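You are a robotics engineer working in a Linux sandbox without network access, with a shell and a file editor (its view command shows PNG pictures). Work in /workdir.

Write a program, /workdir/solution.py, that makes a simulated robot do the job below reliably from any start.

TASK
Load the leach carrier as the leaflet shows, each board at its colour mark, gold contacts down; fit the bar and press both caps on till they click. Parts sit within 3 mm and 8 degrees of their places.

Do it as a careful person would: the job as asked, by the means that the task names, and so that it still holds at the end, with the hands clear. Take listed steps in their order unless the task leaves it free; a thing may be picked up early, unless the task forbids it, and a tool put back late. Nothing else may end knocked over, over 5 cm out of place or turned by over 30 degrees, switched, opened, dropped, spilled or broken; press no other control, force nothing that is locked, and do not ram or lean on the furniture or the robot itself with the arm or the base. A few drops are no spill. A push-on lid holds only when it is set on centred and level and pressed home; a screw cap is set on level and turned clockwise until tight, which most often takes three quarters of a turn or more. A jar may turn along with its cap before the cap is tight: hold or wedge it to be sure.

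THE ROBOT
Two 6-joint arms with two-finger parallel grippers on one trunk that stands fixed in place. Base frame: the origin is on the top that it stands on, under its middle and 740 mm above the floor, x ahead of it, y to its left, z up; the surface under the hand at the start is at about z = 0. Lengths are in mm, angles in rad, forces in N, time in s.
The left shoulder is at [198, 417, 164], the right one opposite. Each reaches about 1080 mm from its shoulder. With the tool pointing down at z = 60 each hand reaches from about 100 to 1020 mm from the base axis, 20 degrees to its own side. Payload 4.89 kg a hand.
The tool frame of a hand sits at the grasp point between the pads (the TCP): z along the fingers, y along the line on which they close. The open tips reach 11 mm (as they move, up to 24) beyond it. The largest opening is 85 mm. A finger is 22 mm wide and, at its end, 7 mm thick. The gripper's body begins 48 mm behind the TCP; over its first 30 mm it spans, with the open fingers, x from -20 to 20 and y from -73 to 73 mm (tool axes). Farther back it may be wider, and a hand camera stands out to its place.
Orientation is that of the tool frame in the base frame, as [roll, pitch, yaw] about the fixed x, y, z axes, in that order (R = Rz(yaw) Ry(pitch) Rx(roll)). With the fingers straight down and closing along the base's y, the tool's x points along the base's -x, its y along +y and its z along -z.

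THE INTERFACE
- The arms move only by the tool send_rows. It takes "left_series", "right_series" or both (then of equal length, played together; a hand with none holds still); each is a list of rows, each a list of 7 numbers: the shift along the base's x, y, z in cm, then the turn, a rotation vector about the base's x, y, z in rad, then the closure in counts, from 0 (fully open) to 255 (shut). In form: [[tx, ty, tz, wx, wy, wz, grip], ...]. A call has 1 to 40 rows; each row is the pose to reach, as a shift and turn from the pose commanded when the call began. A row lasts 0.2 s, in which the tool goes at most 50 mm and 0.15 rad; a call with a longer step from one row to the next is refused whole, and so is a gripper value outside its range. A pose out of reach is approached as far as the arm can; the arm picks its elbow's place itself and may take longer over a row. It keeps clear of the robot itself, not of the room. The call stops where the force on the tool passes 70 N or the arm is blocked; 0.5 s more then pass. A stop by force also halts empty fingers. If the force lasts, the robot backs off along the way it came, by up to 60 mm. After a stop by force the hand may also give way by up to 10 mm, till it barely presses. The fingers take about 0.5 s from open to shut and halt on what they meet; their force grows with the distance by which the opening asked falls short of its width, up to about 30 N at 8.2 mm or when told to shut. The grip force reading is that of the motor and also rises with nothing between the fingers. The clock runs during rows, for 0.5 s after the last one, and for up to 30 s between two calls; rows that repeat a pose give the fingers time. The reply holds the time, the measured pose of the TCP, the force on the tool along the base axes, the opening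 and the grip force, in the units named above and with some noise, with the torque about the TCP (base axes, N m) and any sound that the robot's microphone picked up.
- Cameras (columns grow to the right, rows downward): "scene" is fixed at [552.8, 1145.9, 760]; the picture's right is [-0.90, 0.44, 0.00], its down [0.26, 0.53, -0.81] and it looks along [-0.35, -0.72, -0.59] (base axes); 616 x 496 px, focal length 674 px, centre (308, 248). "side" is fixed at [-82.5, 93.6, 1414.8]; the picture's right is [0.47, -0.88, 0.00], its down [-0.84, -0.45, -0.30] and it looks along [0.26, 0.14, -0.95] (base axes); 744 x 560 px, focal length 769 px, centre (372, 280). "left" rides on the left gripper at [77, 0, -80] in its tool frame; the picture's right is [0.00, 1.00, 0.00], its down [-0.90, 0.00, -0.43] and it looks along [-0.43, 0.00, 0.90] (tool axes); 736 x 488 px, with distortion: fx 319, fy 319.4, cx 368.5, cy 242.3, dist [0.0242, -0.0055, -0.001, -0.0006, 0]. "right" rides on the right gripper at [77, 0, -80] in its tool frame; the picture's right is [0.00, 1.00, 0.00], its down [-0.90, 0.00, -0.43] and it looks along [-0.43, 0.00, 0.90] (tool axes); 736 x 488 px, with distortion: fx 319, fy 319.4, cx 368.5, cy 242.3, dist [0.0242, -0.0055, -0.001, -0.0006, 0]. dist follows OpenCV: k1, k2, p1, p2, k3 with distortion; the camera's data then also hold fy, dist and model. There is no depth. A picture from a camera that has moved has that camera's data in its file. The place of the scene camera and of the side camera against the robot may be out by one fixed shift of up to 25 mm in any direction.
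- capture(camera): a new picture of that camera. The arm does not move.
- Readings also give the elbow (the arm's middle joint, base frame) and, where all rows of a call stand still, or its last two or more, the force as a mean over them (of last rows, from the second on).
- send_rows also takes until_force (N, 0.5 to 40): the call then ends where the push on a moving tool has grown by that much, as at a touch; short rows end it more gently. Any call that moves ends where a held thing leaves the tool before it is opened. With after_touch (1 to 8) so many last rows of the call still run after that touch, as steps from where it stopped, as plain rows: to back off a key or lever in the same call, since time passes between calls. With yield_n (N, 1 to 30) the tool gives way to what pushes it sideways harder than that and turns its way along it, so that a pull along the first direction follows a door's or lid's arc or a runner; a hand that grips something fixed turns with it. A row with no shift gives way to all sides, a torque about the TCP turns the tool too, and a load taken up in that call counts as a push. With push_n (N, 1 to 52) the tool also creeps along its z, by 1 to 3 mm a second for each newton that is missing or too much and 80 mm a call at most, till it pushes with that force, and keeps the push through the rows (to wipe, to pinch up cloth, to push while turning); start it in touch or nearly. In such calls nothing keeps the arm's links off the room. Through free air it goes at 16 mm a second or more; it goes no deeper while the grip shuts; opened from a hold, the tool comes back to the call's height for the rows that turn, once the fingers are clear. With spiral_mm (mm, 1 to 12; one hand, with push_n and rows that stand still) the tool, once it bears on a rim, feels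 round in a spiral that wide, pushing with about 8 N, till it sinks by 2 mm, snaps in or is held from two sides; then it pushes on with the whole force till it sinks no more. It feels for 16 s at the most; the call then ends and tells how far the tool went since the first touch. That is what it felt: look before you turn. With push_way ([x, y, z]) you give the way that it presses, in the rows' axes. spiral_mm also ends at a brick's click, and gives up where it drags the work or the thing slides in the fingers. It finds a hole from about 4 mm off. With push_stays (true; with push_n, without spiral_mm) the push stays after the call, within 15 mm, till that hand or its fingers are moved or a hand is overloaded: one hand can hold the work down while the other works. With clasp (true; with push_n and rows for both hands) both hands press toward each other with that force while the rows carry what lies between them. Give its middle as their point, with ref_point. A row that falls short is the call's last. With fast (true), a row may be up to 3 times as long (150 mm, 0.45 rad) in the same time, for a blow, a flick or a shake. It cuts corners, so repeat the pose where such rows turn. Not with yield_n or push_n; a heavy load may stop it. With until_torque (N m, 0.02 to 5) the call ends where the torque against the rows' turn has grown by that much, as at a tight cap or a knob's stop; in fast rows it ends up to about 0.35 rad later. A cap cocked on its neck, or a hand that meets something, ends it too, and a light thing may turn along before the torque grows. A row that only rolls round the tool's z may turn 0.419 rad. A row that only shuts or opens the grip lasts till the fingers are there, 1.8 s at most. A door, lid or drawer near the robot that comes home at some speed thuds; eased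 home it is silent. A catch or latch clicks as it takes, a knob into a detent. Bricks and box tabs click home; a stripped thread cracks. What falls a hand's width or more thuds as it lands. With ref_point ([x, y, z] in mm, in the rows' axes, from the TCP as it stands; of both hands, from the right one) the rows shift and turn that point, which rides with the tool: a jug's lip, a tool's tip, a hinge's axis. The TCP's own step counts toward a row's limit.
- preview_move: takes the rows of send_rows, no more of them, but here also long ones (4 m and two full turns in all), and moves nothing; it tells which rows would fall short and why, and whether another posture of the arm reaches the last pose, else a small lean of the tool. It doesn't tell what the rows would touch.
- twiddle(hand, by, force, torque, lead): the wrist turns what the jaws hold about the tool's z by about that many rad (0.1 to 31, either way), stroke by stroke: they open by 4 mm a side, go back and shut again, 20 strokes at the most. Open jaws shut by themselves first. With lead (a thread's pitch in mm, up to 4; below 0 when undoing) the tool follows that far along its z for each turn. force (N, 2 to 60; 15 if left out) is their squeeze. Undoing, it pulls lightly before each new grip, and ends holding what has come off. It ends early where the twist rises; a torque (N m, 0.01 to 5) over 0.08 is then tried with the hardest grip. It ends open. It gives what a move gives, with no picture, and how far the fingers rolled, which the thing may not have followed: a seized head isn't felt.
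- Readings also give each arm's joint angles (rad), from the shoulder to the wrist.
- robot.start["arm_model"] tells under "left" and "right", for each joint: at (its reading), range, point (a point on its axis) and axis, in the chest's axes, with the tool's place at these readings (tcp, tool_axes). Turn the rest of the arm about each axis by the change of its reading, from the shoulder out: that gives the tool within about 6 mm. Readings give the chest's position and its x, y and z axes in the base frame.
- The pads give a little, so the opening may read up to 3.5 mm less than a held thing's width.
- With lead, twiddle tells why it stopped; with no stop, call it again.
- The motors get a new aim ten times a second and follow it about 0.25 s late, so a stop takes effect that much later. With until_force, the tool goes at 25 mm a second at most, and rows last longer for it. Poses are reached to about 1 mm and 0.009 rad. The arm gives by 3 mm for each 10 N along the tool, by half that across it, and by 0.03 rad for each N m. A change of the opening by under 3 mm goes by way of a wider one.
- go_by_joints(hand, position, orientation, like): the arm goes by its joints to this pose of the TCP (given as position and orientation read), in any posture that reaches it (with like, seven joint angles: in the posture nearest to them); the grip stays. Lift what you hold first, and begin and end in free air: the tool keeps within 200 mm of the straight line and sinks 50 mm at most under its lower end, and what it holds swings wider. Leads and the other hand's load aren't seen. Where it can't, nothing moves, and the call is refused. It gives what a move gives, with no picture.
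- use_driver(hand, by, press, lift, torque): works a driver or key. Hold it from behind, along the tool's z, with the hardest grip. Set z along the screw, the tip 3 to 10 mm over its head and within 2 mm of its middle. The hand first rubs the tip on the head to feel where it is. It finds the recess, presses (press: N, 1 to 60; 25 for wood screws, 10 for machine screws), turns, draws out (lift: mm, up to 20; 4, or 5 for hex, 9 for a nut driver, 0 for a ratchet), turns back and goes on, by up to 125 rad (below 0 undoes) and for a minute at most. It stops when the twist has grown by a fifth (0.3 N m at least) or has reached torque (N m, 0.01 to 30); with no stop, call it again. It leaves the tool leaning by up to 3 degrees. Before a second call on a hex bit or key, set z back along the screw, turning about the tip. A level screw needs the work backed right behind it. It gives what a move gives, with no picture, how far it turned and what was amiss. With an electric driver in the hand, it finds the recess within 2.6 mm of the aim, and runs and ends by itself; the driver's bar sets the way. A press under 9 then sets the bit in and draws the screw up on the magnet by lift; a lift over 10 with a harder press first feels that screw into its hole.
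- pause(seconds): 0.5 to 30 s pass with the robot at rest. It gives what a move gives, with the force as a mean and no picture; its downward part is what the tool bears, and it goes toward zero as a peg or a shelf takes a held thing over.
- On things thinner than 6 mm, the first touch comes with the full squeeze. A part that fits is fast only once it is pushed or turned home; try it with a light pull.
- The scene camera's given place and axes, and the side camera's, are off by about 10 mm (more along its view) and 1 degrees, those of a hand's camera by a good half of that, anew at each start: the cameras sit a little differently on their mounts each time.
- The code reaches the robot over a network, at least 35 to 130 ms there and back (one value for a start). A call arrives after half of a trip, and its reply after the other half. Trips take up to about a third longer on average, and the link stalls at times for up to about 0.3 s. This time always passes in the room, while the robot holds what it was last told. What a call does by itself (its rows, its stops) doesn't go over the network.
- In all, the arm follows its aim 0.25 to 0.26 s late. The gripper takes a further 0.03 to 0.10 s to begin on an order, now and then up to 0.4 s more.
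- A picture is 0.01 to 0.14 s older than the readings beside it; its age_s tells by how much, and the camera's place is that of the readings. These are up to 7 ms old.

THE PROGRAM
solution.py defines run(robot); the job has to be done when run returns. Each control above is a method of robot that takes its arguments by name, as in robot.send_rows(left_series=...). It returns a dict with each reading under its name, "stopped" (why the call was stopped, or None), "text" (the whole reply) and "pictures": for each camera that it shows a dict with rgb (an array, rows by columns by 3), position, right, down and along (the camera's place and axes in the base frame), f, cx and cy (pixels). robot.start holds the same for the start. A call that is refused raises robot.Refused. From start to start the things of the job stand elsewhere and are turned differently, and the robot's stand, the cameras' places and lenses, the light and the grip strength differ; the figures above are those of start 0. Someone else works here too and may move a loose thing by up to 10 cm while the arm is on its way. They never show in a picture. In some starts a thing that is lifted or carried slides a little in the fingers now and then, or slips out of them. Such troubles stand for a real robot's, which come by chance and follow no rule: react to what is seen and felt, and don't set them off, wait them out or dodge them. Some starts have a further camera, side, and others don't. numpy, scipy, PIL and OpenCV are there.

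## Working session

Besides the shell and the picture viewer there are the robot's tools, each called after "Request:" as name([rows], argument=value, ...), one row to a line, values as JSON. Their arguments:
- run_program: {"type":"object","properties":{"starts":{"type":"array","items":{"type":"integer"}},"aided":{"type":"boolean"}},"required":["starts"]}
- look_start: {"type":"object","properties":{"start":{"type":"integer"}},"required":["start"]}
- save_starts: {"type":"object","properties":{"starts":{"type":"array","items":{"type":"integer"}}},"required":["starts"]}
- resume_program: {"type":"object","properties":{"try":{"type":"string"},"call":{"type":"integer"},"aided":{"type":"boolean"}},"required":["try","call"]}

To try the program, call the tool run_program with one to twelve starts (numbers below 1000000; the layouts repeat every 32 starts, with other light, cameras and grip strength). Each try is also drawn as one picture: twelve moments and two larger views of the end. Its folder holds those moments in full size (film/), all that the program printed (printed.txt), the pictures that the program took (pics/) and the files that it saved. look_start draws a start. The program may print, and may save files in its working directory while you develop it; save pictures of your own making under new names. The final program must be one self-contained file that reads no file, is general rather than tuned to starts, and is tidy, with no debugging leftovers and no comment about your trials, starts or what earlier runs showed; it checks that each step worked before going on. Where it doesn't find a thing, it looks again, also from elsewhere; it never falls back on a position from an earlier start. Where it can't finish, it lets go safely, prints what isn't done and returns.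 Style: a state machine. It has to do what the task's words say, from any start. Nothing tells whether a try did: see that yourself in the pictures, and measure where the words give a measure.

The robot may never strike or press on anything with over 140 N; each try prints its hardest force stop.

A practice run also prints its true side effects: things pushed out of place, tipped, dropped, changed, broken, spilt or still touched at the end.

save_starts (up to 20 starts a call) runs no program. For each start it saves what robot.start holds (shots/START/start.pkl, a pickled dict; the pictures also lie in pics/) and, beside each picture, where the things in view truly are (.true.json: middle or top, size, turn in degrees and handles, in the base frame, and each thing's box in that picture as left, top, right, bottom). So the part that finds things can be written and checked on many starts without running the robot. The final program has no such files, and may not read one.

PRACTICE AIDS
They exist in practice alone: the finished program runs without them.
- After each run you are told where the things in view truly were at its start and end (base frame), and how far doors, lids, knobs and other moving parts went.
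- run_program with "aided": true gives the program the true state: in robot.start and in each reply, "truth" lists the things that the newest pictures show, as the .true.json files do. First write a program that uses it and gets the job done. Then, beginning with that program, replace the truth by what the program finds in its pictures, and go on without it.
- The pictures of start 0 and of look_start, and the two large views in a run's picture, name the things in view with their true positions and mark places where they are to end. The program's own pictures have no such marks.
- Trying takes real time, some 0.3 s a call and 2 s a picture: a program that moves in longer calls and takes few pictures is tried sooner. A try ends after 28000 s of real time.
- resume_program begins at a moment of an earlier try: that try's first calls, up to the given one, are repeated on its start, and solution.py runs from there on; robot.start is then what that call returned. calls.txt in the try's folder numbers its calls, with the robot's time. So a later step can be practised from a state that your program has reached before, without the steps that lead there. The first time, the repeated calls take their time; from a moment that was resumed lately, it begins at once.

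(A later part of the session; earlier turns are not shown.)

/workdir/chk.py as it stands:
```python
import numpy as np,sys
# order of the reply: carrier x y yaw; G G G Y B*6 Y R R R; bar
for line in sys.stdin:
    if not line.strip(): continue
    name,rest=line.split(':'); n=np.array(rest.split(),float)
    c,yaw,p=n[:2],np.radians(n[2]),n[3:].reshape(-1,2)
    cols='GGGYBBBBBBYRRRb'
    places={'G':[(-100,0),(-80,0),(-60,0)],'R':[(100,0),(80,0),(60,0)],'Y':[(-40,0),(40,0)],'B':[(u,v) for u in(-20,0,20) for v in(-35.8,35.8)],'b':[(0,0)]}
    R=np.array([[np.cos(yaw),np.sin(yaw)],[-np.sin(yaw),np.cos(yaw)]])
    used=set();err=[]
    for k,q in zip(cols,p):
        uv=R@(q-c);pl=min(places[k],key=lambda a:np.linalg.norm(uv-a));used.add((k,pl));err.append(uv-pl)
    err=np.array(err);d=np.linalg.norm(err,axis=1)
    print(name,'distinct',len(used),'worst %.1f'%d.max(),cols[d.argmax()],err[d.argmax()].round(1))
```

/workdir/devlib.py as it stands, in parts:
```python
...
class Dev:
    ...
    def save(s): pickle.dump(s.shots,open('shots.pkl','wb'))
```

Request:
run_program(starts=[248,249,250,251,252,253,254,255,256,257,258,259])

```text
start 248: the program ran to its end; ended at 1561 s after 1013 calls; force stops 0; side effects: none; picture: runs/060_start248/film.png
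truly, at the start (base frame, mm): leach carrier middle [270.0, 196.0, 29.0], turned 168.0 degrees; green desktop board middle [361.0, 495.0, 23.0], turned 4.0 degrees; green desktop board middle [367.0, 407.0, 23.0], turned 4.0 degrees; green desktop board middle [350.0, 39.0, 23.0], turned -1.0 degrees; yellow divider middle [366.0, 429.0, 23.0], turned 4.0 degrees; blue laptop board middle [326.0, 470.0, 23.0], turned 4.0 degrees; blue laptop board middle [398.0, 475.0, 23.0], turned 4.0 degrees; blue laptop board middle [315.0, 61.0, 23.0], turned -1.0 degrees; blue laptop board middle [387.0, 60.0, 23.0], turned -1.0 degrees; blue laptop board middle [313.0, -27.0, 23.0], turned -1.0 degrees; blue laptop board middle [385.0, -28.0, 23.0], turned -1.0 degrees; yellow divider middle [350.0, 17.0, 23.0], turned -1.0 degrees; red desktop board middle [359.0, 516.0, 23.0], turned 4.0 degrees; red desktop board middle [364.0, 451.0, 23.0], turned 4.0 degrees; red desktop board middle [349.0, -5.0, 23.0], turned -1.0 degrees; grey clamp bar middle [489.0, 194.0, 24.0], turned -82.0 degrees
truly, at the end (base frame, mm): leach carrier middle [274.0, 195.0, 29.0], turned 168.0 degrees; green desktop board middle [333.0, 182.0, 23.0], turned -102.0 degrees; green desktop board middle [352.0, 177.0, 23.0], turned -102.0 degrees; green desktop board middle [372.0, 175.0, 23.0], turned -102.0 degrees; yellow divider middle [235.0, 203.0, 23.0], turned -102.0 degrees; blue laptop board middle [267.0, 159.0, 23.0], turned -102.0 degrees; blue laptop board middle [247.0, 163.0, 23.0], turned -102.0 degrees; blue laptop board middle [262.0, 235.0, 23.0], turned -102.0 degrees; blue laptop board middle [286.0, 155.0, 23.0], turned -102.0 degrees; blue laptop board middle [301.0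, 226.0, 23.0], turned -102.0 degrees; blue laptop board middle [282.0, 231.0, 23.0], turned -102.0 degrees; yellow divider middle [313.0, 186.0, 23.0], turned 78.0 degrees; red desktop board middle [217.0, 208.0, 23.0], turned -102.0 degrees; red desktop board middle [195.0, 211.0, 23.0], turned -102.0 degrees; red desktop board middle [176.0, 215.0, 23.0], turned -102.0 degrees; grey clamp bar middle [275.0, 194.0, 63.0], turned -12.0 degrees
PICK_BOARD: a part slipped out of the fingers
PICK_BOARD: a part slipped out of the fingers
The carrier is loaded and closed.

start 249: the program ran to its end; ended at 756 s after 569 calls; force stops 0; side effects: none; picture: runs/060_start249/film.png
truly, at the start (base frame, mm): leach carrier middle [272.0, 97.0, 29.0], turned 173.0 degrees; green desktop board middle [250.0, 409.0, 23.0], turned -21.0 degrees; green desktop board middle [219.0, 326.0, 23.0], turned -21.0 degrees; green desktop board middle [317.0, -112.0, 23.0], turned -6.0 degrees; yellow divider middle [227.0, 347.0, 23.0], turned -21.0 degrees; blue laptop board middle [209.0, 401.0, 23.0], turned -21.0 degrees; blue laptop board middle [276.0, 375.0, 23.0], turned -21.0 degrees; blue laptop board middle [284.0, -86.0, 23.0], turned -6.0 degrees; blue laptop board middle [356.0, -94.0, 23.0], turned -6.0 degrees; blue laptop board middle [274.0, -174.0, 23.0], turned -6.0 degrees; blue laptop board middle [346.0, -182.0, 23.0], turned -6.0 degrees; yellow divider middle [315.0, -134.0, 23.0], turned -6.0 degrees; red desktop board middle [258.0, 429.0, 23.0], turned -21.0 degrees; red desktop board middle [235.0, 368.0, 23.0], turned -21.0 degrees; red desktop board middle [312.0, -156.0, 23.0], turned -6.0 degrees; grey clamp bar middle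 [457.0, 129.0, 24.0], turned -91.0 degrees
truly, at the end (base frame, mm): leach carrier middle [272.0, 97.0, 29.0], turned 173.0 degrees; green desktop board middle [332.0, 88.0, 23.0], turned -97.0 degrees; green desktop board middle [351.0, 88.0, 23.0], turned -97.0 degrees; green desktop board middle [372.0, 83.0, 23.0], turned -97.0 degrees; yellow divider middle [313.0, 92.0, 23.0], turned 83.0 degrees; blue laptop board middle [257.0, 134.0, 23.0], turned -97.0 degrees; blue laptop board middle [276.0, 132.0, 23.0], turned -97.0 degrees; blue laptop board middle [297.0, 131.0, 23.0], turned -97.0 degrees; blue laptop board middle [248.0, 64.0, 23.0], turned -97.0 degrees; blue laptop board middle [268.0, 61.0, 23.0], turned -98.0 degrees; blue laptop board middle [287.0, 58.0, 23.0], turned -97.0 degrees; yellow divider middle [232.0, 103.0, 23.0], turned -97.0 degrees; red desktop board middle [193.0, 106.0, 23.0], turned -97.0 degrees; red desktop board middle [213.0, 104.0, 23.0], turned -97.0 degrees; red desktop board middle [173.0, 109.0, 23.0], turned -97.0 degrees; grey clamp bar middle [273.0, 97.0, 63.0], turned -7.0 degrees
The carrier is loaded and closed.

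start 250: the program ran to its end; ended at 931 s after 593 calls; force stops 0; side effects: none; picture: runs/060_start250/film.png
truly, at the start (base frame, mm): leach carrier middle [232.0, 187.0, 29.0], turned 146.0 degrees; green desktop board middle [348.0, 472.0, 23.0], turned 4.0 degrees; green desktop board middle [353.0, 385.0, 23.0], turned 4.0 degrees; green desktop board middle [246.0, -42.0, 23.0], turned 4.0 degrees; yellow divider middle [352.0, 406.0, 23.0], turned 4.0 degrees; blue laptop board middle [313.0, 448.0, 23.0], turned 4.0 degrees; blue laptop board middle [385.0, 453.0, 23.0], turned 4.0 degrees; blue laptop board middle [209.0, -22.0, 23.0], turned 4.0 degrees; blue laptop board middle [281.0, -18.0, 23.0], turned 4.0 degrees; blue laptop board middle [214.0, -110.0, 23.0], turned 4.0 degrees; blue laptop board middle [286.0, -105.0, 23.0], turned 4.0 degrees; yellow divider middle [248.0, -64.0, 23.0], turned 4.0 degrees; red desktop board middle [347.0, 494.0, 23.0], turned 4.0 degrees; red desktop board middle [351.0, 428.0, 23.0], turned 4.0 degrees; red desktop board middle [249.0, -86.0, 23.0], turned 4.0 degrees; grey clamp bar middle [456.0, 202.0, 24.0], turned -93.0 degrees
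truly, at the end (base frame, mm): leach carrier middle [231.0, 186.0, 29.0], turned 146.0 degrees; green desktop board middle [298.0, 141.0, 23.0], turned -124.0 degrees; green desktop board middle [282.0, 153.0, 23.0], turned -124.0 degrees; green desktop board middle [315.0, 131.0, 23.0], turned -124.0 degrees; yellow divider middle [265.0, 164.0, 23.0], turned -124.0 degrees; blue laptop board middle [234.0, 228.0, 23.0], turned -124.0 degrees; blue laptop board middle [195.0, 167.0, 23.0], turned -124.0 degrees; blue laptop board middle [252.0, 216.0, 23.0], turned -124.0 degrees; blue laptop board middle [211.0, 155.0, 23.0], turned -124.0 degrees; blue laptop board middle [267.0, 204.0, 23.0], turned -124.0 degrees; blue laptop board middle [228.0, 145.0, 23.0], turned -124.0 degrees; yellow divider middle [198.0, 209.0, 23.0], turned -124.0 degrees; red desktop board middle [181.0, 219.0, 23.0], turned -124.0 degrees; red desktop board middle [165.0, 231.0, 23.0], turned -124.0 degrees; red desktop board middle [148.0, 242.0, 23.0], turned -124.0 degrees; grey clamp bar middle [231.0, 186.0, 63.0], turned -34.0 degrees
INSERT_BOARD: a part slipped out of the fingers
FIT_CAP: a part slipped out of the fingers
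The carrier is loaded and closed.

start 251: the program ran to its end; ended at 1063 s after 708 calls; force stops 0; side effects: none; picture: runs/060_start251/film.png
truly, at the start (base frame, mm): leach carrier middle [236.0, 137.0, 29.0], turned -157.0 degrees; green desktop board middle [399.0, 407.0, 23.0], turned -24.0 degrees; green desktop board middle [362.0, 327.0, 23.0], turned -24.0 degrees; green desktop board middle [278.0, -141.0, 23.0], turned 30.0 degrees; yellow divider middle [371.0, 347.0, 23.0], turned -24.0 degrees; blue laptop board middle [357.0, 402.0, 23.0], turned -24.0 degrees; blue laptop board middle [422.0, 372.0, 23.0], turned -24.0 degrees; blue laptop board middle [236.0, -139.0, 23.0], turned 30.0 degrees; blue laptop board middle [298.0, -104.0, 23.0], turned 30.0 degrees; blue laptop board middle [279.0, -216.0, 23.0], turned 30.0 degrees; blue laptop board middle [342.0, -180.0, 23.0], turned 30.0 degrees; yellow divider middle [289.0, -160.0, 23.0], turned 30.0 degrees; red desktop board middle [408.0, 427.0, 23.0], turned -24.0 degrees; red desktop board middle [381.0, 367.0, 23.0], turned -24.0 degrees; red desktop board middle [300.0, -179.0, 23.0], turned 30.0 degrees; grey clamp bar middle [463.0, 120.0, 24.0], turned -90.0 degrees
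truly, at the end (base frame, mm): leach carrier middle [237.0, 136.0, 29.0], turned -158.0 degrees; green desktop board middle [293.0, 159.0, 23.0], turned -68.0 degrees; green desktop board middle [311.0, 167.0, 23.0], turned -68.0 degrees; green desktop board middle [330.0, 175.0, 23.0], turned -68.0 degrees; yellow divider middle [200.0, 120.0, 23.0], turned 112.0 degrees; blue laptop board middle [231.0, 95.0, 23.0], turned -68.0 degrees; blue laptop board middle [251.0, 102.0, 23.0], turned -67.0 degrees; blue laptop board middle [223.0, 170.0, 23.0], turned -68.0 degrees; blue laptop board middle [269.0, 111.0, 23.0], turned -68.0 degrees; blue laptop board middle [242.0, 176.0, 23.0], turned -68.0 degrees; blue laptop board middle [205.0, 162.0, 23.0], turned -68.0 degrees; yellow divider middle [275.0, 152.0, 23.0], turned -68.0 degrees; red desktop board middle [162.0, 106.0, 23.0], turned -68.0 degrees; red desktop board middle [181.0, 114.0, 23.0], turned -68.0 degrees; red desktop board middle [144.0, 97.0, 23.0], turned -68.0 degrees; grey clamp bar middle [237.0, 136.0, 63.0], turned 22.0 degrees
INSERT_BOARD: a part slipped out of the fingers
The carrier is loaded and closed.

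start 252: the program ran to its end; ended at 765 s after 519 calls; force stops 0; side effects: none; picture: runs/060_start252/film.png
truly, at the start (base frame, mm): leach carrier middle [245.0, 103.0, 29.0], turned 24.0 degrees; green desktop board middle [346.0, 389.0, 23.0], turned -10.0 degrees; green desktop board middle [331.0, 302.0, 23.0], turned -10.0 degrees; green desktop board middle [313.0, -99.0, 23.0], turned -10.0 degrees; yellow divider middle [335.0, 324.0, 23.0], turned -10.0 degrees; blue laptop board middle [307.0, 373.0, 23.0], turned -10.0 degrees; blue laptop board middle [378.0, 361.0, 23.0], turned -10.0 degrees; blue laptop board middle [281.0, -72.0, 23.0], turned -10.0 degrees; blue laptop board middle [352.0, -84.0, 23.0], turned -10.0 degrees; blue laptop board middle [267.0, -158.0, 23.0], turned -10.0 degrees; blue laptop board middle [338.0, -171.0, 23.0], turned -10.0 degrees; yellow divider middle [309.0, -121.0, 23.0], turned -10.0 degrees; red desktop board middle [350.0, 411.0, 23.0], turned -10.0 degrees; red desktop board middle [339.0, 346.0, 23.0], turned -10.0 degrees; red desktop board middle [306.0, -143.0, 23.0], turned -10.0 degrees; grey clamp bar middle [463.0, 94.0, 24.0], turned -98.0 degrees
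truly, at the end (base frame, mm): leach carrier middle [246.0, 104.0, 29.0], turned 24.0 degrees; green desktop board middle [173.0, 71.0, 23.0], turned 114.0 degrees; green desktop board middle [191.0, 80.0, 23.0], turned 114.0 degrees; green desktop board middle [155.0, 65.0, 23.0], turned 114.0 degrees; yellow divider middle [208.0, 88.0, 23.0], turned -66.0 degrees; blue laptop board middle [278.0, 80.0, 23.0], turned 114.0 degrees; blue laptop board middle [213.0, 130.0, 23.0], turned 114.0 degrees; blue laptop board middle [250.0, 145.0, 23.0], turned 114.0 degrees; blue laptop board middle [232.0, 137.0, 23.0], turned 114.0 degrees; blue laptop board middle [260.0, 72.0, 23.0], turned 114.0 degrees; blue laptop board middle [241.0, 62.0, 23.0], turned 114.0 degrees; yellow divider middle [282.0, 121.0, 23.0], turned 114.0 degrees; red desktop board middle [301.0, 128.0, 23.0], turned 114.0 degrees; red desktop board middle [319.0, 136.0, 23.0], turned 114.0 degrees; red desktop board middle [337.0, 144.0, 23.0], turned 114.0 degrees; grey clamp bar middle [246.0, 105.0, 63.0], turned 24.0 degrees
The carrier is loaded and closed.

start 253: the program ran to its end; ended at 676 s after 505 calls; force stops 0; side effects: none; picture: runs/060_start253/film.png
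truly, at the start (base frame, mm): leach carrier middle [272.0, 169.0, 29.0], turned -93.0 degrees; green desktop board middle [372.0, 461.0, 23.0], turned -6.0 degrees; green desktop board middle [364.0, 373.0, 23.0], turned -6.0 degrees; green desktop board middle [269.0, -41.0, 23.0], turned -6.0 degrees; yellow divider middle [366.0, 395.0, 23.0], turned -6.0 degrees; blue laptop board middle [334.0, 442.0, 23.0], turned -6.0 degrees; blue laptop board middle [406.0, 435.0, 23.0], turned -6.0 degrees; blue laptop board middle [235.0, -15.0, 23.0], turned -6.0 degrees; blue laptop board middle [307.0, -23.0, 23.0], turned -6.0 degrees; blue laptop board middle [226.0, -103.0, 23.0], turned -6.0 degrees; blue laptop board middle [298.0, -110.0, 23.0], turned -6.0 degrees; yellow divider middle [267.0, -63.0, 23.0], turned -6.0 degrees; red desktop board middle [374.0, 483.0, 23.0], turned -6.0 degrees; red desktop board middle [368.0, 417.0, 23.0], turned -6.0 degrees; red desktop board middle [264.0, -85.0, 23.0], turned -6.0 degrees; grey clamp bar middle [405.0, 146.0, 24.0], turned -90.0 degrees
truly, at the end (base frame, mm): leach carrier middle [271.0, 169.0, 29.0], turned -93.0 degrees; green desktop board middle [275.0, 250.0, 23.0], turned -3.0 degrees; green desktop board middle [274.0, 229.0, 23.0], turned -3.0 degrees; green desktop board middle [277.0, 269.0, 23.0], turned -3.0 degrees; yellow divider middle [274.0, 209.0, 23.0], turned 177.0 degrees; blue laptop board middle [307.0, 169.0, 23.0], turned -3.0 degrees; blue laptop board middle [308.0, 187.0, 23.0], turned -3.0 degrees; blue laptop board middle [307.0, 148.0, 23.0], turned -3.0 degrees; blue laptop board middle [236.0, 193.0, 23.0], turned -3.0 degrees; blue laptop board middle [234.0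, 151.0, 23.0], turned -3.0 degrees; blue laptop board middle [235.0, 171.0, 23.0], turned -3.0 degrees; yellow divider middle [270.0, 129.0, 23.0], turned -3.0 degrees; red desktop board middle [269.0, 111.0, 23.0], turned -3.0 degrees; red desktop board middle [267.0, 91.0, 23.0], turned -3.0 degrees; red desktop board middle [267.0, 70.0, 23.0], turned -3.0 degrees; grey clamp bar middle [271.0, 170.0, 63.0], turned -93.0 degrees
The carrier is loaded and closed.

start 254: the program ran to its end; ended at 838 s after 574 calls; force stops 0; side effects: none; picture: runs/060_start254/film.png
truly, at the start (base frame, mm): leach carrier middle [218.0, 181.0, 29.0], turned 24.0 degrees; green desktop board middle [319.0, 432.0, 23.0], turned 8.0 degrees; green desktop board middle [331.0, 345.0, 23.0], turned 8.0 degrees; green desktop board middle [320.0, -48.0, 23.0], turned -7.0 degrees; yellow divider middle [328.0, 367.0, 23.0], turned 8.0 degrees; blue laptop board middle [286.0, 405.0, 23.0], turned 8.0 degrees; blue laptop board middle [357.0, 415.0, 23.0], turned 8.0 degrees; blue laptop board middle [287.0, -22.0, 23.0], turned -7.0 degrees; blue laptop board middle [359.0, -30.0, 23.0], turned -7.0 degrees; blue laptop board middle [277.0, -110.0, 23.0], turned -7.0 degrees; blue laptop board middle [349.0, -118.0, 23.0], turned -7.0 degrees; yellow divider middle [318.0, -70.0, 23.0], turned -7.0 degrees; red desktop board middle [316.0, 454.0, 23.0], turned 8.0 degrees; red desktop board middle [325.0, 389.0, 23.0], turned 8.0 degrees; red desktop board middle [315.0, -92.0, 23.0], turned -7.0 degrees; grey clamp bar middle [442.0, 117.0, 24.0], turned -85.0 degrees
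truly, at the end (base frame, mm): leach carrier middle [218.0, 181.0, 29.0], turned 24.0 degrees; green desktop board middle [163.0, 156.0, 23.0], turned 114.0 degrees; green desktop board middle [145.0, 148.0, 23.0], turned 114.0 degrees; green desktop board middle [126.0, 141.0, 23.0], turned 114.0 degrees; yellow divider middle [255.0, 197.0, 23.0], turned 114.0 degrees; blue laptop board middle [251.0, 155.0, 23.0], turned 114.0 degrees; blue laptop board middle [184.0, 205.0, 23.0], turned 114.0 degrees; blue laptop board middle [222.0, 221.0, 23.0], turned 114.0 degrees; blue laptop board middle [204.0, 214.0, 23.0], turned 114.0 degrees; blue laptop board middle [233.0, 147.0, 23.0], turned 114.0 degrees; blue laptop board middle [214.0, 140.0, 23.0], turned 114.0 degrees; yellow divider middle [181.0, 165.0, 23.0], turned -66.0 degrees; red desktop board middle [273.0, 205.0, 23.0], turned 114.0 degrees; red desktop board middle [292.0, 212.0, 23.0], turned 114.0 degrees; red desktop board middle [310.0, 220.0, 23.0], turned 114.0 degrees; grey clamp bar middle [218.0, 180.0, 63.0], turned 23.0 degrees
The carrier is loaded and closed.

start 255: the program ran to its end; ended at 760 s after 547 calls; force stops 0; side effects: none; picture: runs/060_start255/film.png
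truly, at the start (base frame, mm): leach carrier middle [335.0, 121.0, 29.0], turned -90.0 degrees; green desktop board middle [249.0, 386.0, 23.0], turned -6.0 degrees; green desktop board middle [241.0, 298.0, 23.0], turned -6.0 degrees; green desktop board middle [321.0, -118.0, 23.0], turned -20.0 degrees; yellow divider middle [243.0, 320.0, 23.0], turned -6.0 degrees; blue laptop board middle [211.0, 367.0, 23.0], turned -6.0 degrees; blue laptop board middle [283.0, 360.0, 23.0], turned -6.0 degrees; blue laptop board middle [295.0, -85.0, 23.0], turned -20.0 degrees; blue laptop board middle [363.0, -109.0, 23.0], turned -20.0 degrees; blue laptop board middle [265.0, -168.0, 23.0], turned -20.0 degrees; blue laptop board middle [333.0, -192.0, 23.0], turned -20.0 degrees; yellow divider middle [314.0, -139.0, 23.0], turned -20.0 degrees; red desktop board middle [251.0, 408.0, 23.0], turned -6.0 degrees; red desktop board middle [245.0, 342.0, 23.0], turned -6.0 degrees; red desktop board middle [306.0, -159.0, 23.0], turned -20.0 degrees; grey clamp bar middle [465.0, 164.0, 24.0], turned 82.0 degrees
truly, at the end (base frame, mm): leach carrier middle [335.0, 121.0, 29.0], turned -90.0 degrees; green desktop board middle [335.0, 202.0, 23.0], turned 0.0 degrees; green desktop board middle [335.0, 181.0, 23.0], turned 0.0 degrees; green desktop board middle [334.0, 221.0, 23.0], turned 0.0 degrees; yellow divider middle [334.0, 81.0, 23.0], turned -180.0 degrees; blue laptop board middle [299.0, 121.0, 23.0], turned 0.0 degrees; blue laptop board middle [298.0, 141.0, 23.0], turned 0.0 degrees; blue laptop board middle [370.0, 122.0, 23.0], turned 0.0 degrees; blue laptop board middle [371.0, 100.0, 23.0], turned 0.0 degrees; blue laptop board middle [298.0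, 101.0, 23.0], turned 0.0 degrees; blue laptop board middle [370.0, 141.0, 23.0], turned 0.0 degrees; yellow divider middle [335.0, 163.0, 23.0], turned -180.0 degrees; red desktop board middle [335.0, 61.0, 23.0], turned 0.0 degrees; red desktop board middle [334.0, 41.0, 23.0], turned 0.0 degrees; red desktop board middle [334.0, 21.0, 23.0], turned 0.0 degrees; grey clamp bar middle [334.0, 122.0, 63.0], turned 90.0 degrees
The carrier is loaded and closed.

start 256: the program ran to its end; ended at 846 s after 559 calls; force stops 0; side effects: none; picture: runs/060_start256/film.png
truly, at the start (base frame, mm): leach carrier middle [199.0, 185.0, 29.0], turned -162.0 degrees; green desktop board middle [285.0, 467.0, 23.0], turned 1.0 degrees; green desktop board middle [286.0, 379.0, 23.0], turned 1.0 degrees; green desktop board middle [311.0, 7.0, 23.0], turned 1.0 degrees; yellow divider middle [285.0, 401.0, 23.0], turned 1.0 degrees; blue laptop board middle [249.0, 445.0, 23.0], turned 1.0 degrees; blue laptop board middle [321.0, 446.0, 23.0], turned 1.0 degrees; blue laptop board middle [275.0, 28.0, 23.0], turned 1.0 degrees; blue laptop board middle [347.0, 30.0, 23.0], turned 1.0 degrees; blue laptop board middle [277.0, -60.0, 23.0], turned 1.0 degrees; blue laptop board middle [349.0, -58.0, 23.0], turned 1.0 degrees; yellow divider middle [312.0, -15.0, 23.0], turned 1.0 degrees; red desktop board middle [285.0, 489.0, 23.0], turned 1.0 degrees; red desktop board middle [285.0, 423.0, 23.0], turned 1.0 degrees; red desktop board middle [312.0, -37.0, 23.0], turned 1.0 degrees; grey clamp bar middle [398.0, 241.0, 24.0], turned -88.0 degrees
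truly, at the end (base frame, mm): leach carrier middle [199.0, 186.0, 29.0], turned -162.0 degrees; green desktop board middle [294.0, 216.0, 23.0], turned -72.0 degrees; green desktop board middle [256.0, 205.0, 23.0], turned -72.0 degrees; green desktop board middle [276.0, 210.0, 23.0], turned -72.0 degrees; yellow divider middle [237.0, 197.0, 23.0], turned 108.0 degrees; blue laptop board middle [207.0, 226.0, 23.0], turned -72.0 degrees; blue laptop board middle [192.0, 144.0, 23.0], turned -72.0 degrees; blue laptop board middle [229.0, 158.0, 23.0], turned -72.0 degrees; blue laptop board middle [211.0, 152.0, 23.0], turned -72.0 degrees; blue laptop board middle [169.0, 214.0, 23.0], turned -72.0 degrees; blue laptop board middle [189.0, 220.0, 23.0], turned -72.0 degrees; yellow divider middle [161.0, 174.0, 23.0], turned -72.0 degrees; red desktop board middle [142.0, 168.0, 23.0], turned -72.0 degrees; red desktop board middle [124.0, 161.0, 23.0], turned -72.0 degrees; red desktop board middle [104.0, 154.0, 23.0], turned -72.0 degrees; grey clamp bar middle [199.0, 185.0, 63.0], turned 18.0 degrees
The carrier is loaded and closed.

start 257: the program ran to its end; ended at 683 s after 516 calls; force stops 0; side effects: none; picture: runs/060_start257/film.png
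truly, at the start (base frame, mm): leach carrier middle [328.0, 133.0, 29.0], turned -89.0 degrees; green desktop board middle [331.0, 401.0, 23.0], turned 1.0 degrees; green desktop board middle [333.0, 313.0, 23.0], turned 1.0 degrees; green desktop board middle [283.0, -88.0, 23.0], turned -11.0 degrees; yellow divider middle [332.0, 335.0, 23.0], turned 1.0 degrees; blue laptop board middle [295.0, 378.0, 23.0], turned 1.0 degrees; blue laptop board middle [367.0, 380.0, 23.0], turned 1.0 degrees; blue laptop board middle [252.0, -60.0, 23.0], turned -11.0 degrees; blue laptop board middle [323.0, -73.0, 23.0], turned -11.0 degrees; blue laptop board middle [236.0, -147.0, 23.0], turned -11.0 degrees; blue laptop board middle [306.0, -160.0, 23.0], turned -11.0 degrees; yellow divider middle [279.0, -110.0, 23.0], turned -11.0 degrees; red desktop board middle [330.0, 423.0, 23.0], turned 1.0 degrees; red desktop board middle [332.0, 357.0, 23.0], turned 1.0 degrees; red desktop board middle [275.0, -132.0, 23.0], turned -11.0 degrees; grey clamp bar middle [460.0, 123.0, 24.0], turned -84.0 degrees
truly, at the end (base frame, mm): leach carrier middle [327.0, 133.0, 29.0], turned -89.0 degrees; green desktop board middle [325.0, 212.0, 23.0], turned 1.0 degrees; green desktop board middle [325.0, 194.0, 23.0], turned 1.0 degrees; green desktop board middle [324.0, 234.0, 23.0], turned 1.0 degrees; yellow divider middle [327.0, 173.0, 23.0], turned 1.0 degrees; blue laptop board middle [363.0, 134.0, 23.0], turned 1.0 degrees; blue laptop board middle [362.0, 154.0, 23.0], turned 1.0 degrees; blue laptop board middle [362.0, 114.0, 23.0], turned 1.0 degrees; blue laptop board middle [290.0, 153.0, 23.0], turned 1.0 degrees; blue laptop board middle [290.0, 113.0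, 23.0], turned 1.0 degrees; blue laptop board middle [290.0, 133.0, 23.0], turned 1.0 degrees; yellow divider middle [327.0, 93.0, 23.0], turned 1.0 degrees; red desktop board middle [328.0, 73.0, 23.0], turned 1.0 degrees; red desktop board middle [328.0, 53.0, 23.0], turned 1.0 degrees; red desktop board middle [327.0, 34.0, 23.0], turned 1.0 degrees; grey clamp bar middle [326.0, 133.0, 63.0], turned -89.0 degrees
The carrier is loaded and closed.

start 258: the program ran to its end; ended at 920 s after 628 calls; force stops 0; side effects: none; picture: runs/060_start258/film.png
truly, at the start (base frame, mm): leach carrier middle [317.0, 129.0, 29.0], turned -90.0 degrees; green desktop board middle [315.0, 415.0, 23.0], turned 3.0 degrees; green desktop board middle [319.0, 327.0, 23.0], turned 3.0 degrees; green desktop board middle [420.0, -94.0, 23.0], turned 14.0 degrees; yellow divider middle [318.0, 349.0, 23.0], turned 3.0 degrees; blue laptop board middle [280.0, 391.0, 23.0], turned 3.0 degrees; blue laptop board middle [352.0, 395.0, 23.0], turned 3.0 degrees; blue laptop board middle [380.0, -81.0, 23.0], turned 14.0 degrees; blue laptop board middle [450.0, -64.0, 23.0], turned 14.0 degrees; blue laptop board middle [401.0, -166.0, 23.0], turned 14.0 degrees; blue laptop board middle [471.0, -149.0, 23.0], turned 14.0 degrees; yellow divider middle [426.0, -115.0, 23.0], turned 14.0 degrees; red desktop board middle [313.0, 437.0, 23.0], turned 3.0 degrees; red desktop board middle [317.0, 371.0, 23.0], turned 3.0 degrees; red desktop board middle [431.0, -136.0, 23.0], turned 14.0 degrees; grey clamp bar middle [469.0, 143.0, 24.0], turned -77.0 degrees
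truly, at the end (base frame, mm): leach carrier middle [317.0, 129.0, 29.0], turned -90.0 degrees; green desktop board middle [316.0, 207.0, 23.0], turned 0.0 degrees; green desktop board middle [316.0, 189.0, 23.0], turned 0.0 degrees; green desktop board middle [316.0, 228.0, 23.0], turned 0.0 degrees; yellow divider middle [317.0, 168.0, 23.0], turned 0.0 degrees; blue laptop board middle [280.0, 150.0, 23.0], turned 0.0 degrees; blue laptop board middle [352.0, 148.0, 23.0], turned 0.0 degrees; blue laptop board middle [281.0, 109.0, 23.0], turned 0.0 degrees; blue laptop board middle [352.0, 109.0, 23.0], turned 0.0 degrees; blue laptop board middle [281.0, 129.0, 23.0], turned 0.0 degrees; blue laptop board middle [353.0, 129.0, 23.0], turned 1.0 degrees; yellow divider middle [318.0, 88.0, 23.0], turned 0.0 degrees; red desktop board middle [317.0, 68.0, 23.0], turned 0.0 degrees; red desktop board middle [318.0, 50.0, 23.0], turned 0.0 degrees; red desktop board middle [316.0, 29.0, 23.0], turned 0.0 degrees; grey clamp bar middle [316.0, 128.0, 63.0], turned -90.0 degrees
PICK_BOARD: a part slipped out of the fingers
PICK_CAP: a cap is not where it was
The carrier is loaded and closed.

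start 259: the program ran to its end; ended at 775 s after 560 calls; force stops 0; side effects: none; picture: runs/060_start259/film.png
truly, at the start (base frame, mm): leach carrier middle [320.0, 120.0, 29.0], turned -80.0 degrees; green desktop board middle [301.0, 421.0, 23.0], turned 0.0 degrees; green desktop board middle [301.0, 333.0, 23.0], turned 0.0 degrees; green desktop board middle [334.0, -86.0, 23.0], turned 2.0 degrees; yellow divider middle [301.0, 355.0, 23.0], turned 0.0 degrees; blue laptop board middle [265.0, 399.0, 23.0], turned 0.0 degrees; blue laptop board middle [337.0, 399.0, 23.0], turned 0.0 degrees; blue laptop board middle [297.0, -65.0, 23.0], turned 2.0 degrees; blue laptop board middle [369.0, -63.0, 23.0], turned 2.0 degrees; blue laptop board middle [299.0, -153.0, 23.0], turned 2.0 degrees; blue laptop board middle [371.0, -151.0, 23.0], turned 2.0 degrees; yellow divider middle [334.0, -108.0, 23.0], turned 2.0 degrees; red desktop board middle [301.0, 443.0, 23.0], turned 0.0 degrees; red desktop board middle [301.0, 377.0, 23.0], turned 0.0 degrees; red desktop board middle [335.0, -130.0, 23.0], turned 2.0 degrees; grey clamp bar middle [496.0, 86.0, 24.0], turned -92.0 degrees
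truly, at the end (base frame, mm): leach carrier middle [320.0, 120.0, 29.0], turned -80.0 degrees; green desktop board middle [306.0, 199.0, 23.0], turned 11.0 degrees; green desktop board middle [309.0, 179.0, 23.0], turned 11.0 degrees; green desktop board middle [302.0, 218.0, 23.0], turned 10.0 degrees; yellow divider middle [328.0, 82.0, 23.0], turned -170.0 degrees; blue laptop board middle [280.0, 134.0, 23.0], turned 10.0 degrees; blue laptop board middle [352.0, 146.0, 23.0], turned 11.0 degrees; blue laptop board middle [355.0, 126.0, 23.0], turned 10.0 degrees; blue laptop board middle [359.0, 107.0, 23.0], turned 10.0 degrees; blue laptop board middle [285.0, 113.0, 23.0], turned 10.0 degrees; blue laptop board middle [287.0, 94.0, 23.0], turned 10.0 degrees; yellow divider middle [312.0, 160.0, 23.0], turned 10.0 degrees; red desktop board middle [331.0, 62.0, 23.0], turned 10.0 degrees; red desktop board middle [335.0, 41.0, 23.0], turned 10.0 degrees; red desktop board middle [339.0, 21.0, 23.0], turned 11.0 degrees; grey clamp bar middle [320.0, 119.0, 63.0], turned -79.0 degrees
PICK_CAP: the fingers missed a part
The carrier is loaded and closed.
```

```bash
cd /workdir; cp solution.py final_run60.py; python3 chk.py <<'E'
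248: 274 195 168 333 182 352 177 372 175 235 203 267 159 247 163 262 235 286 155 301 226 282 231 313 186 217 208 195 211 176 215 275 194
249: 272 97 173 332 88 351 88 372 83 313 92 257 134 276 132 297 131 248 64 268 61 287 58 232 103 193 106 213 104 173 109 273 97
250: 231 186 146 298 141 282 153 315 131 265 164 234 228 195 167 252 216 211 155 267 204 228 145 198 209 181 219 165 231 148 242 231 186
251: 237 136 -158 293 159 311 167 330 175 200 120 231 95 251 102 223 170 269 111 242 176 205 162 275 152 162 106 181 114 144 97 237 136
252: 246 104 24 173 71 191 80 155 65 208 88 278 80 213 130 250 145 232 137 260 72 241 62 282 121 301 128 319 136 337 144 246 105
253: 271 169 -93 275 250 274 229 277 269 274 209 307 169 308 187 307 148 236 193 234 151 235 171 270 129 269 111 267 91 267 70 271 170
254: 218 181 24 163 156 145 148 126 141 255 197 251 155 184 205 222 221 204 214 233 147 214 140 181 165 273 205 292 212 310 220 218 180
255: 335 121 -90 335 202 335 181 334 221 334 81 299 121 298 141 370 122 371 100 298 101 370 141 335 163 335 61 334 41 334 21 334 122
256: 199 186 -162 294 216 256 205 276 210 237 197 207 226 192 144 229 158 211 152 169 214 189 220 161 174 142 168 124 161 104 154 199 185
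257: 327 133 -89 325 212 325 194 324 234 327 173 363 134 362 154 362 114 290 153 290 113 290 133 327 93 328 73 328 53 327 34 326 133
258: 317 129 -90 316 207 316 189 316 228 317 168 280 150 352 148 281 109 352 109 281 129 353 129 318 88 317 68 318 50 316 29 316 128
259: 320 120 -80 306 199 309 179 302 218 328 82 280 134 352 146 355 126 359 107 285 113 287 94 312 160 331 62 335 41 339 21 320 119
E
python3 - <<'E'
import glob,os
from PIL import Image,ImageDraw
def pics(s): return sorted(glob.glob(f'/workdir/runs/060_start{s}/pics/*.png'),key=lambda f:int(os.path.basename(f).split('_')[0]))
def sheet(items,cols,w,name):
    h=w*488//736; W=Image.new('RGB',(cols*w,-(-len(items)//cols)*h))
    for i,(t,f) in enumerate(items):
        im=Image.open(f).convert('RGB').resize((w,h));ImageDraw.Draw(im).text((3,3),f'{t} {os.path.basename(f)}',fill='yellow');W.paste(im,(i%cols*w,i//cols*h))
    W.save(name)
sheet([(s,pics(s)[-1]) for s in range(248,260)],4,440,'v/a.png')
sheet([(250,f) for f in pics(250)[-13:-1]]+[(258,f) for f in pics(258)[-12:-6]]+[(259,f) for f in pics(259)[-12:-6]],6,300,'v/b.png')
print([len(pics(s)) for s in range(248,260)])
E
```

```text
248 distinct 15 worst 1.8 R [-1.5 -0.9]
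249 distinct 15 worst 2.0 G [-1.   1.7]
250 distinct 15 worst 1.4 G [-0.4 -1.4]
251 distinct 15 worst 1.6 G [-0.8 -1.3]
252 distinct 15 worst 1.7 B [-1.7 -0.5]
253 distinct 15 worst 2.2 R [-2.  1.]
254 distinct 15 worst 1.8 R [-0.1 -1.8]
255 distinct 15 worst 2.0 Y [-2.  0.]
256 distinct 15 worst 2.0 B [-0.4  2. ]
257 distinct 15 worst 2.0 R [-1.  -1.7]
258 distinct 15 worst 2.2 G [ 2. -1.]
259 distinct 15 worst 1.7 Y [-1.2  1.3]
[159, 81, 88, 129, 79, 78, 81, 79, 85, 79, 103, 82]
```

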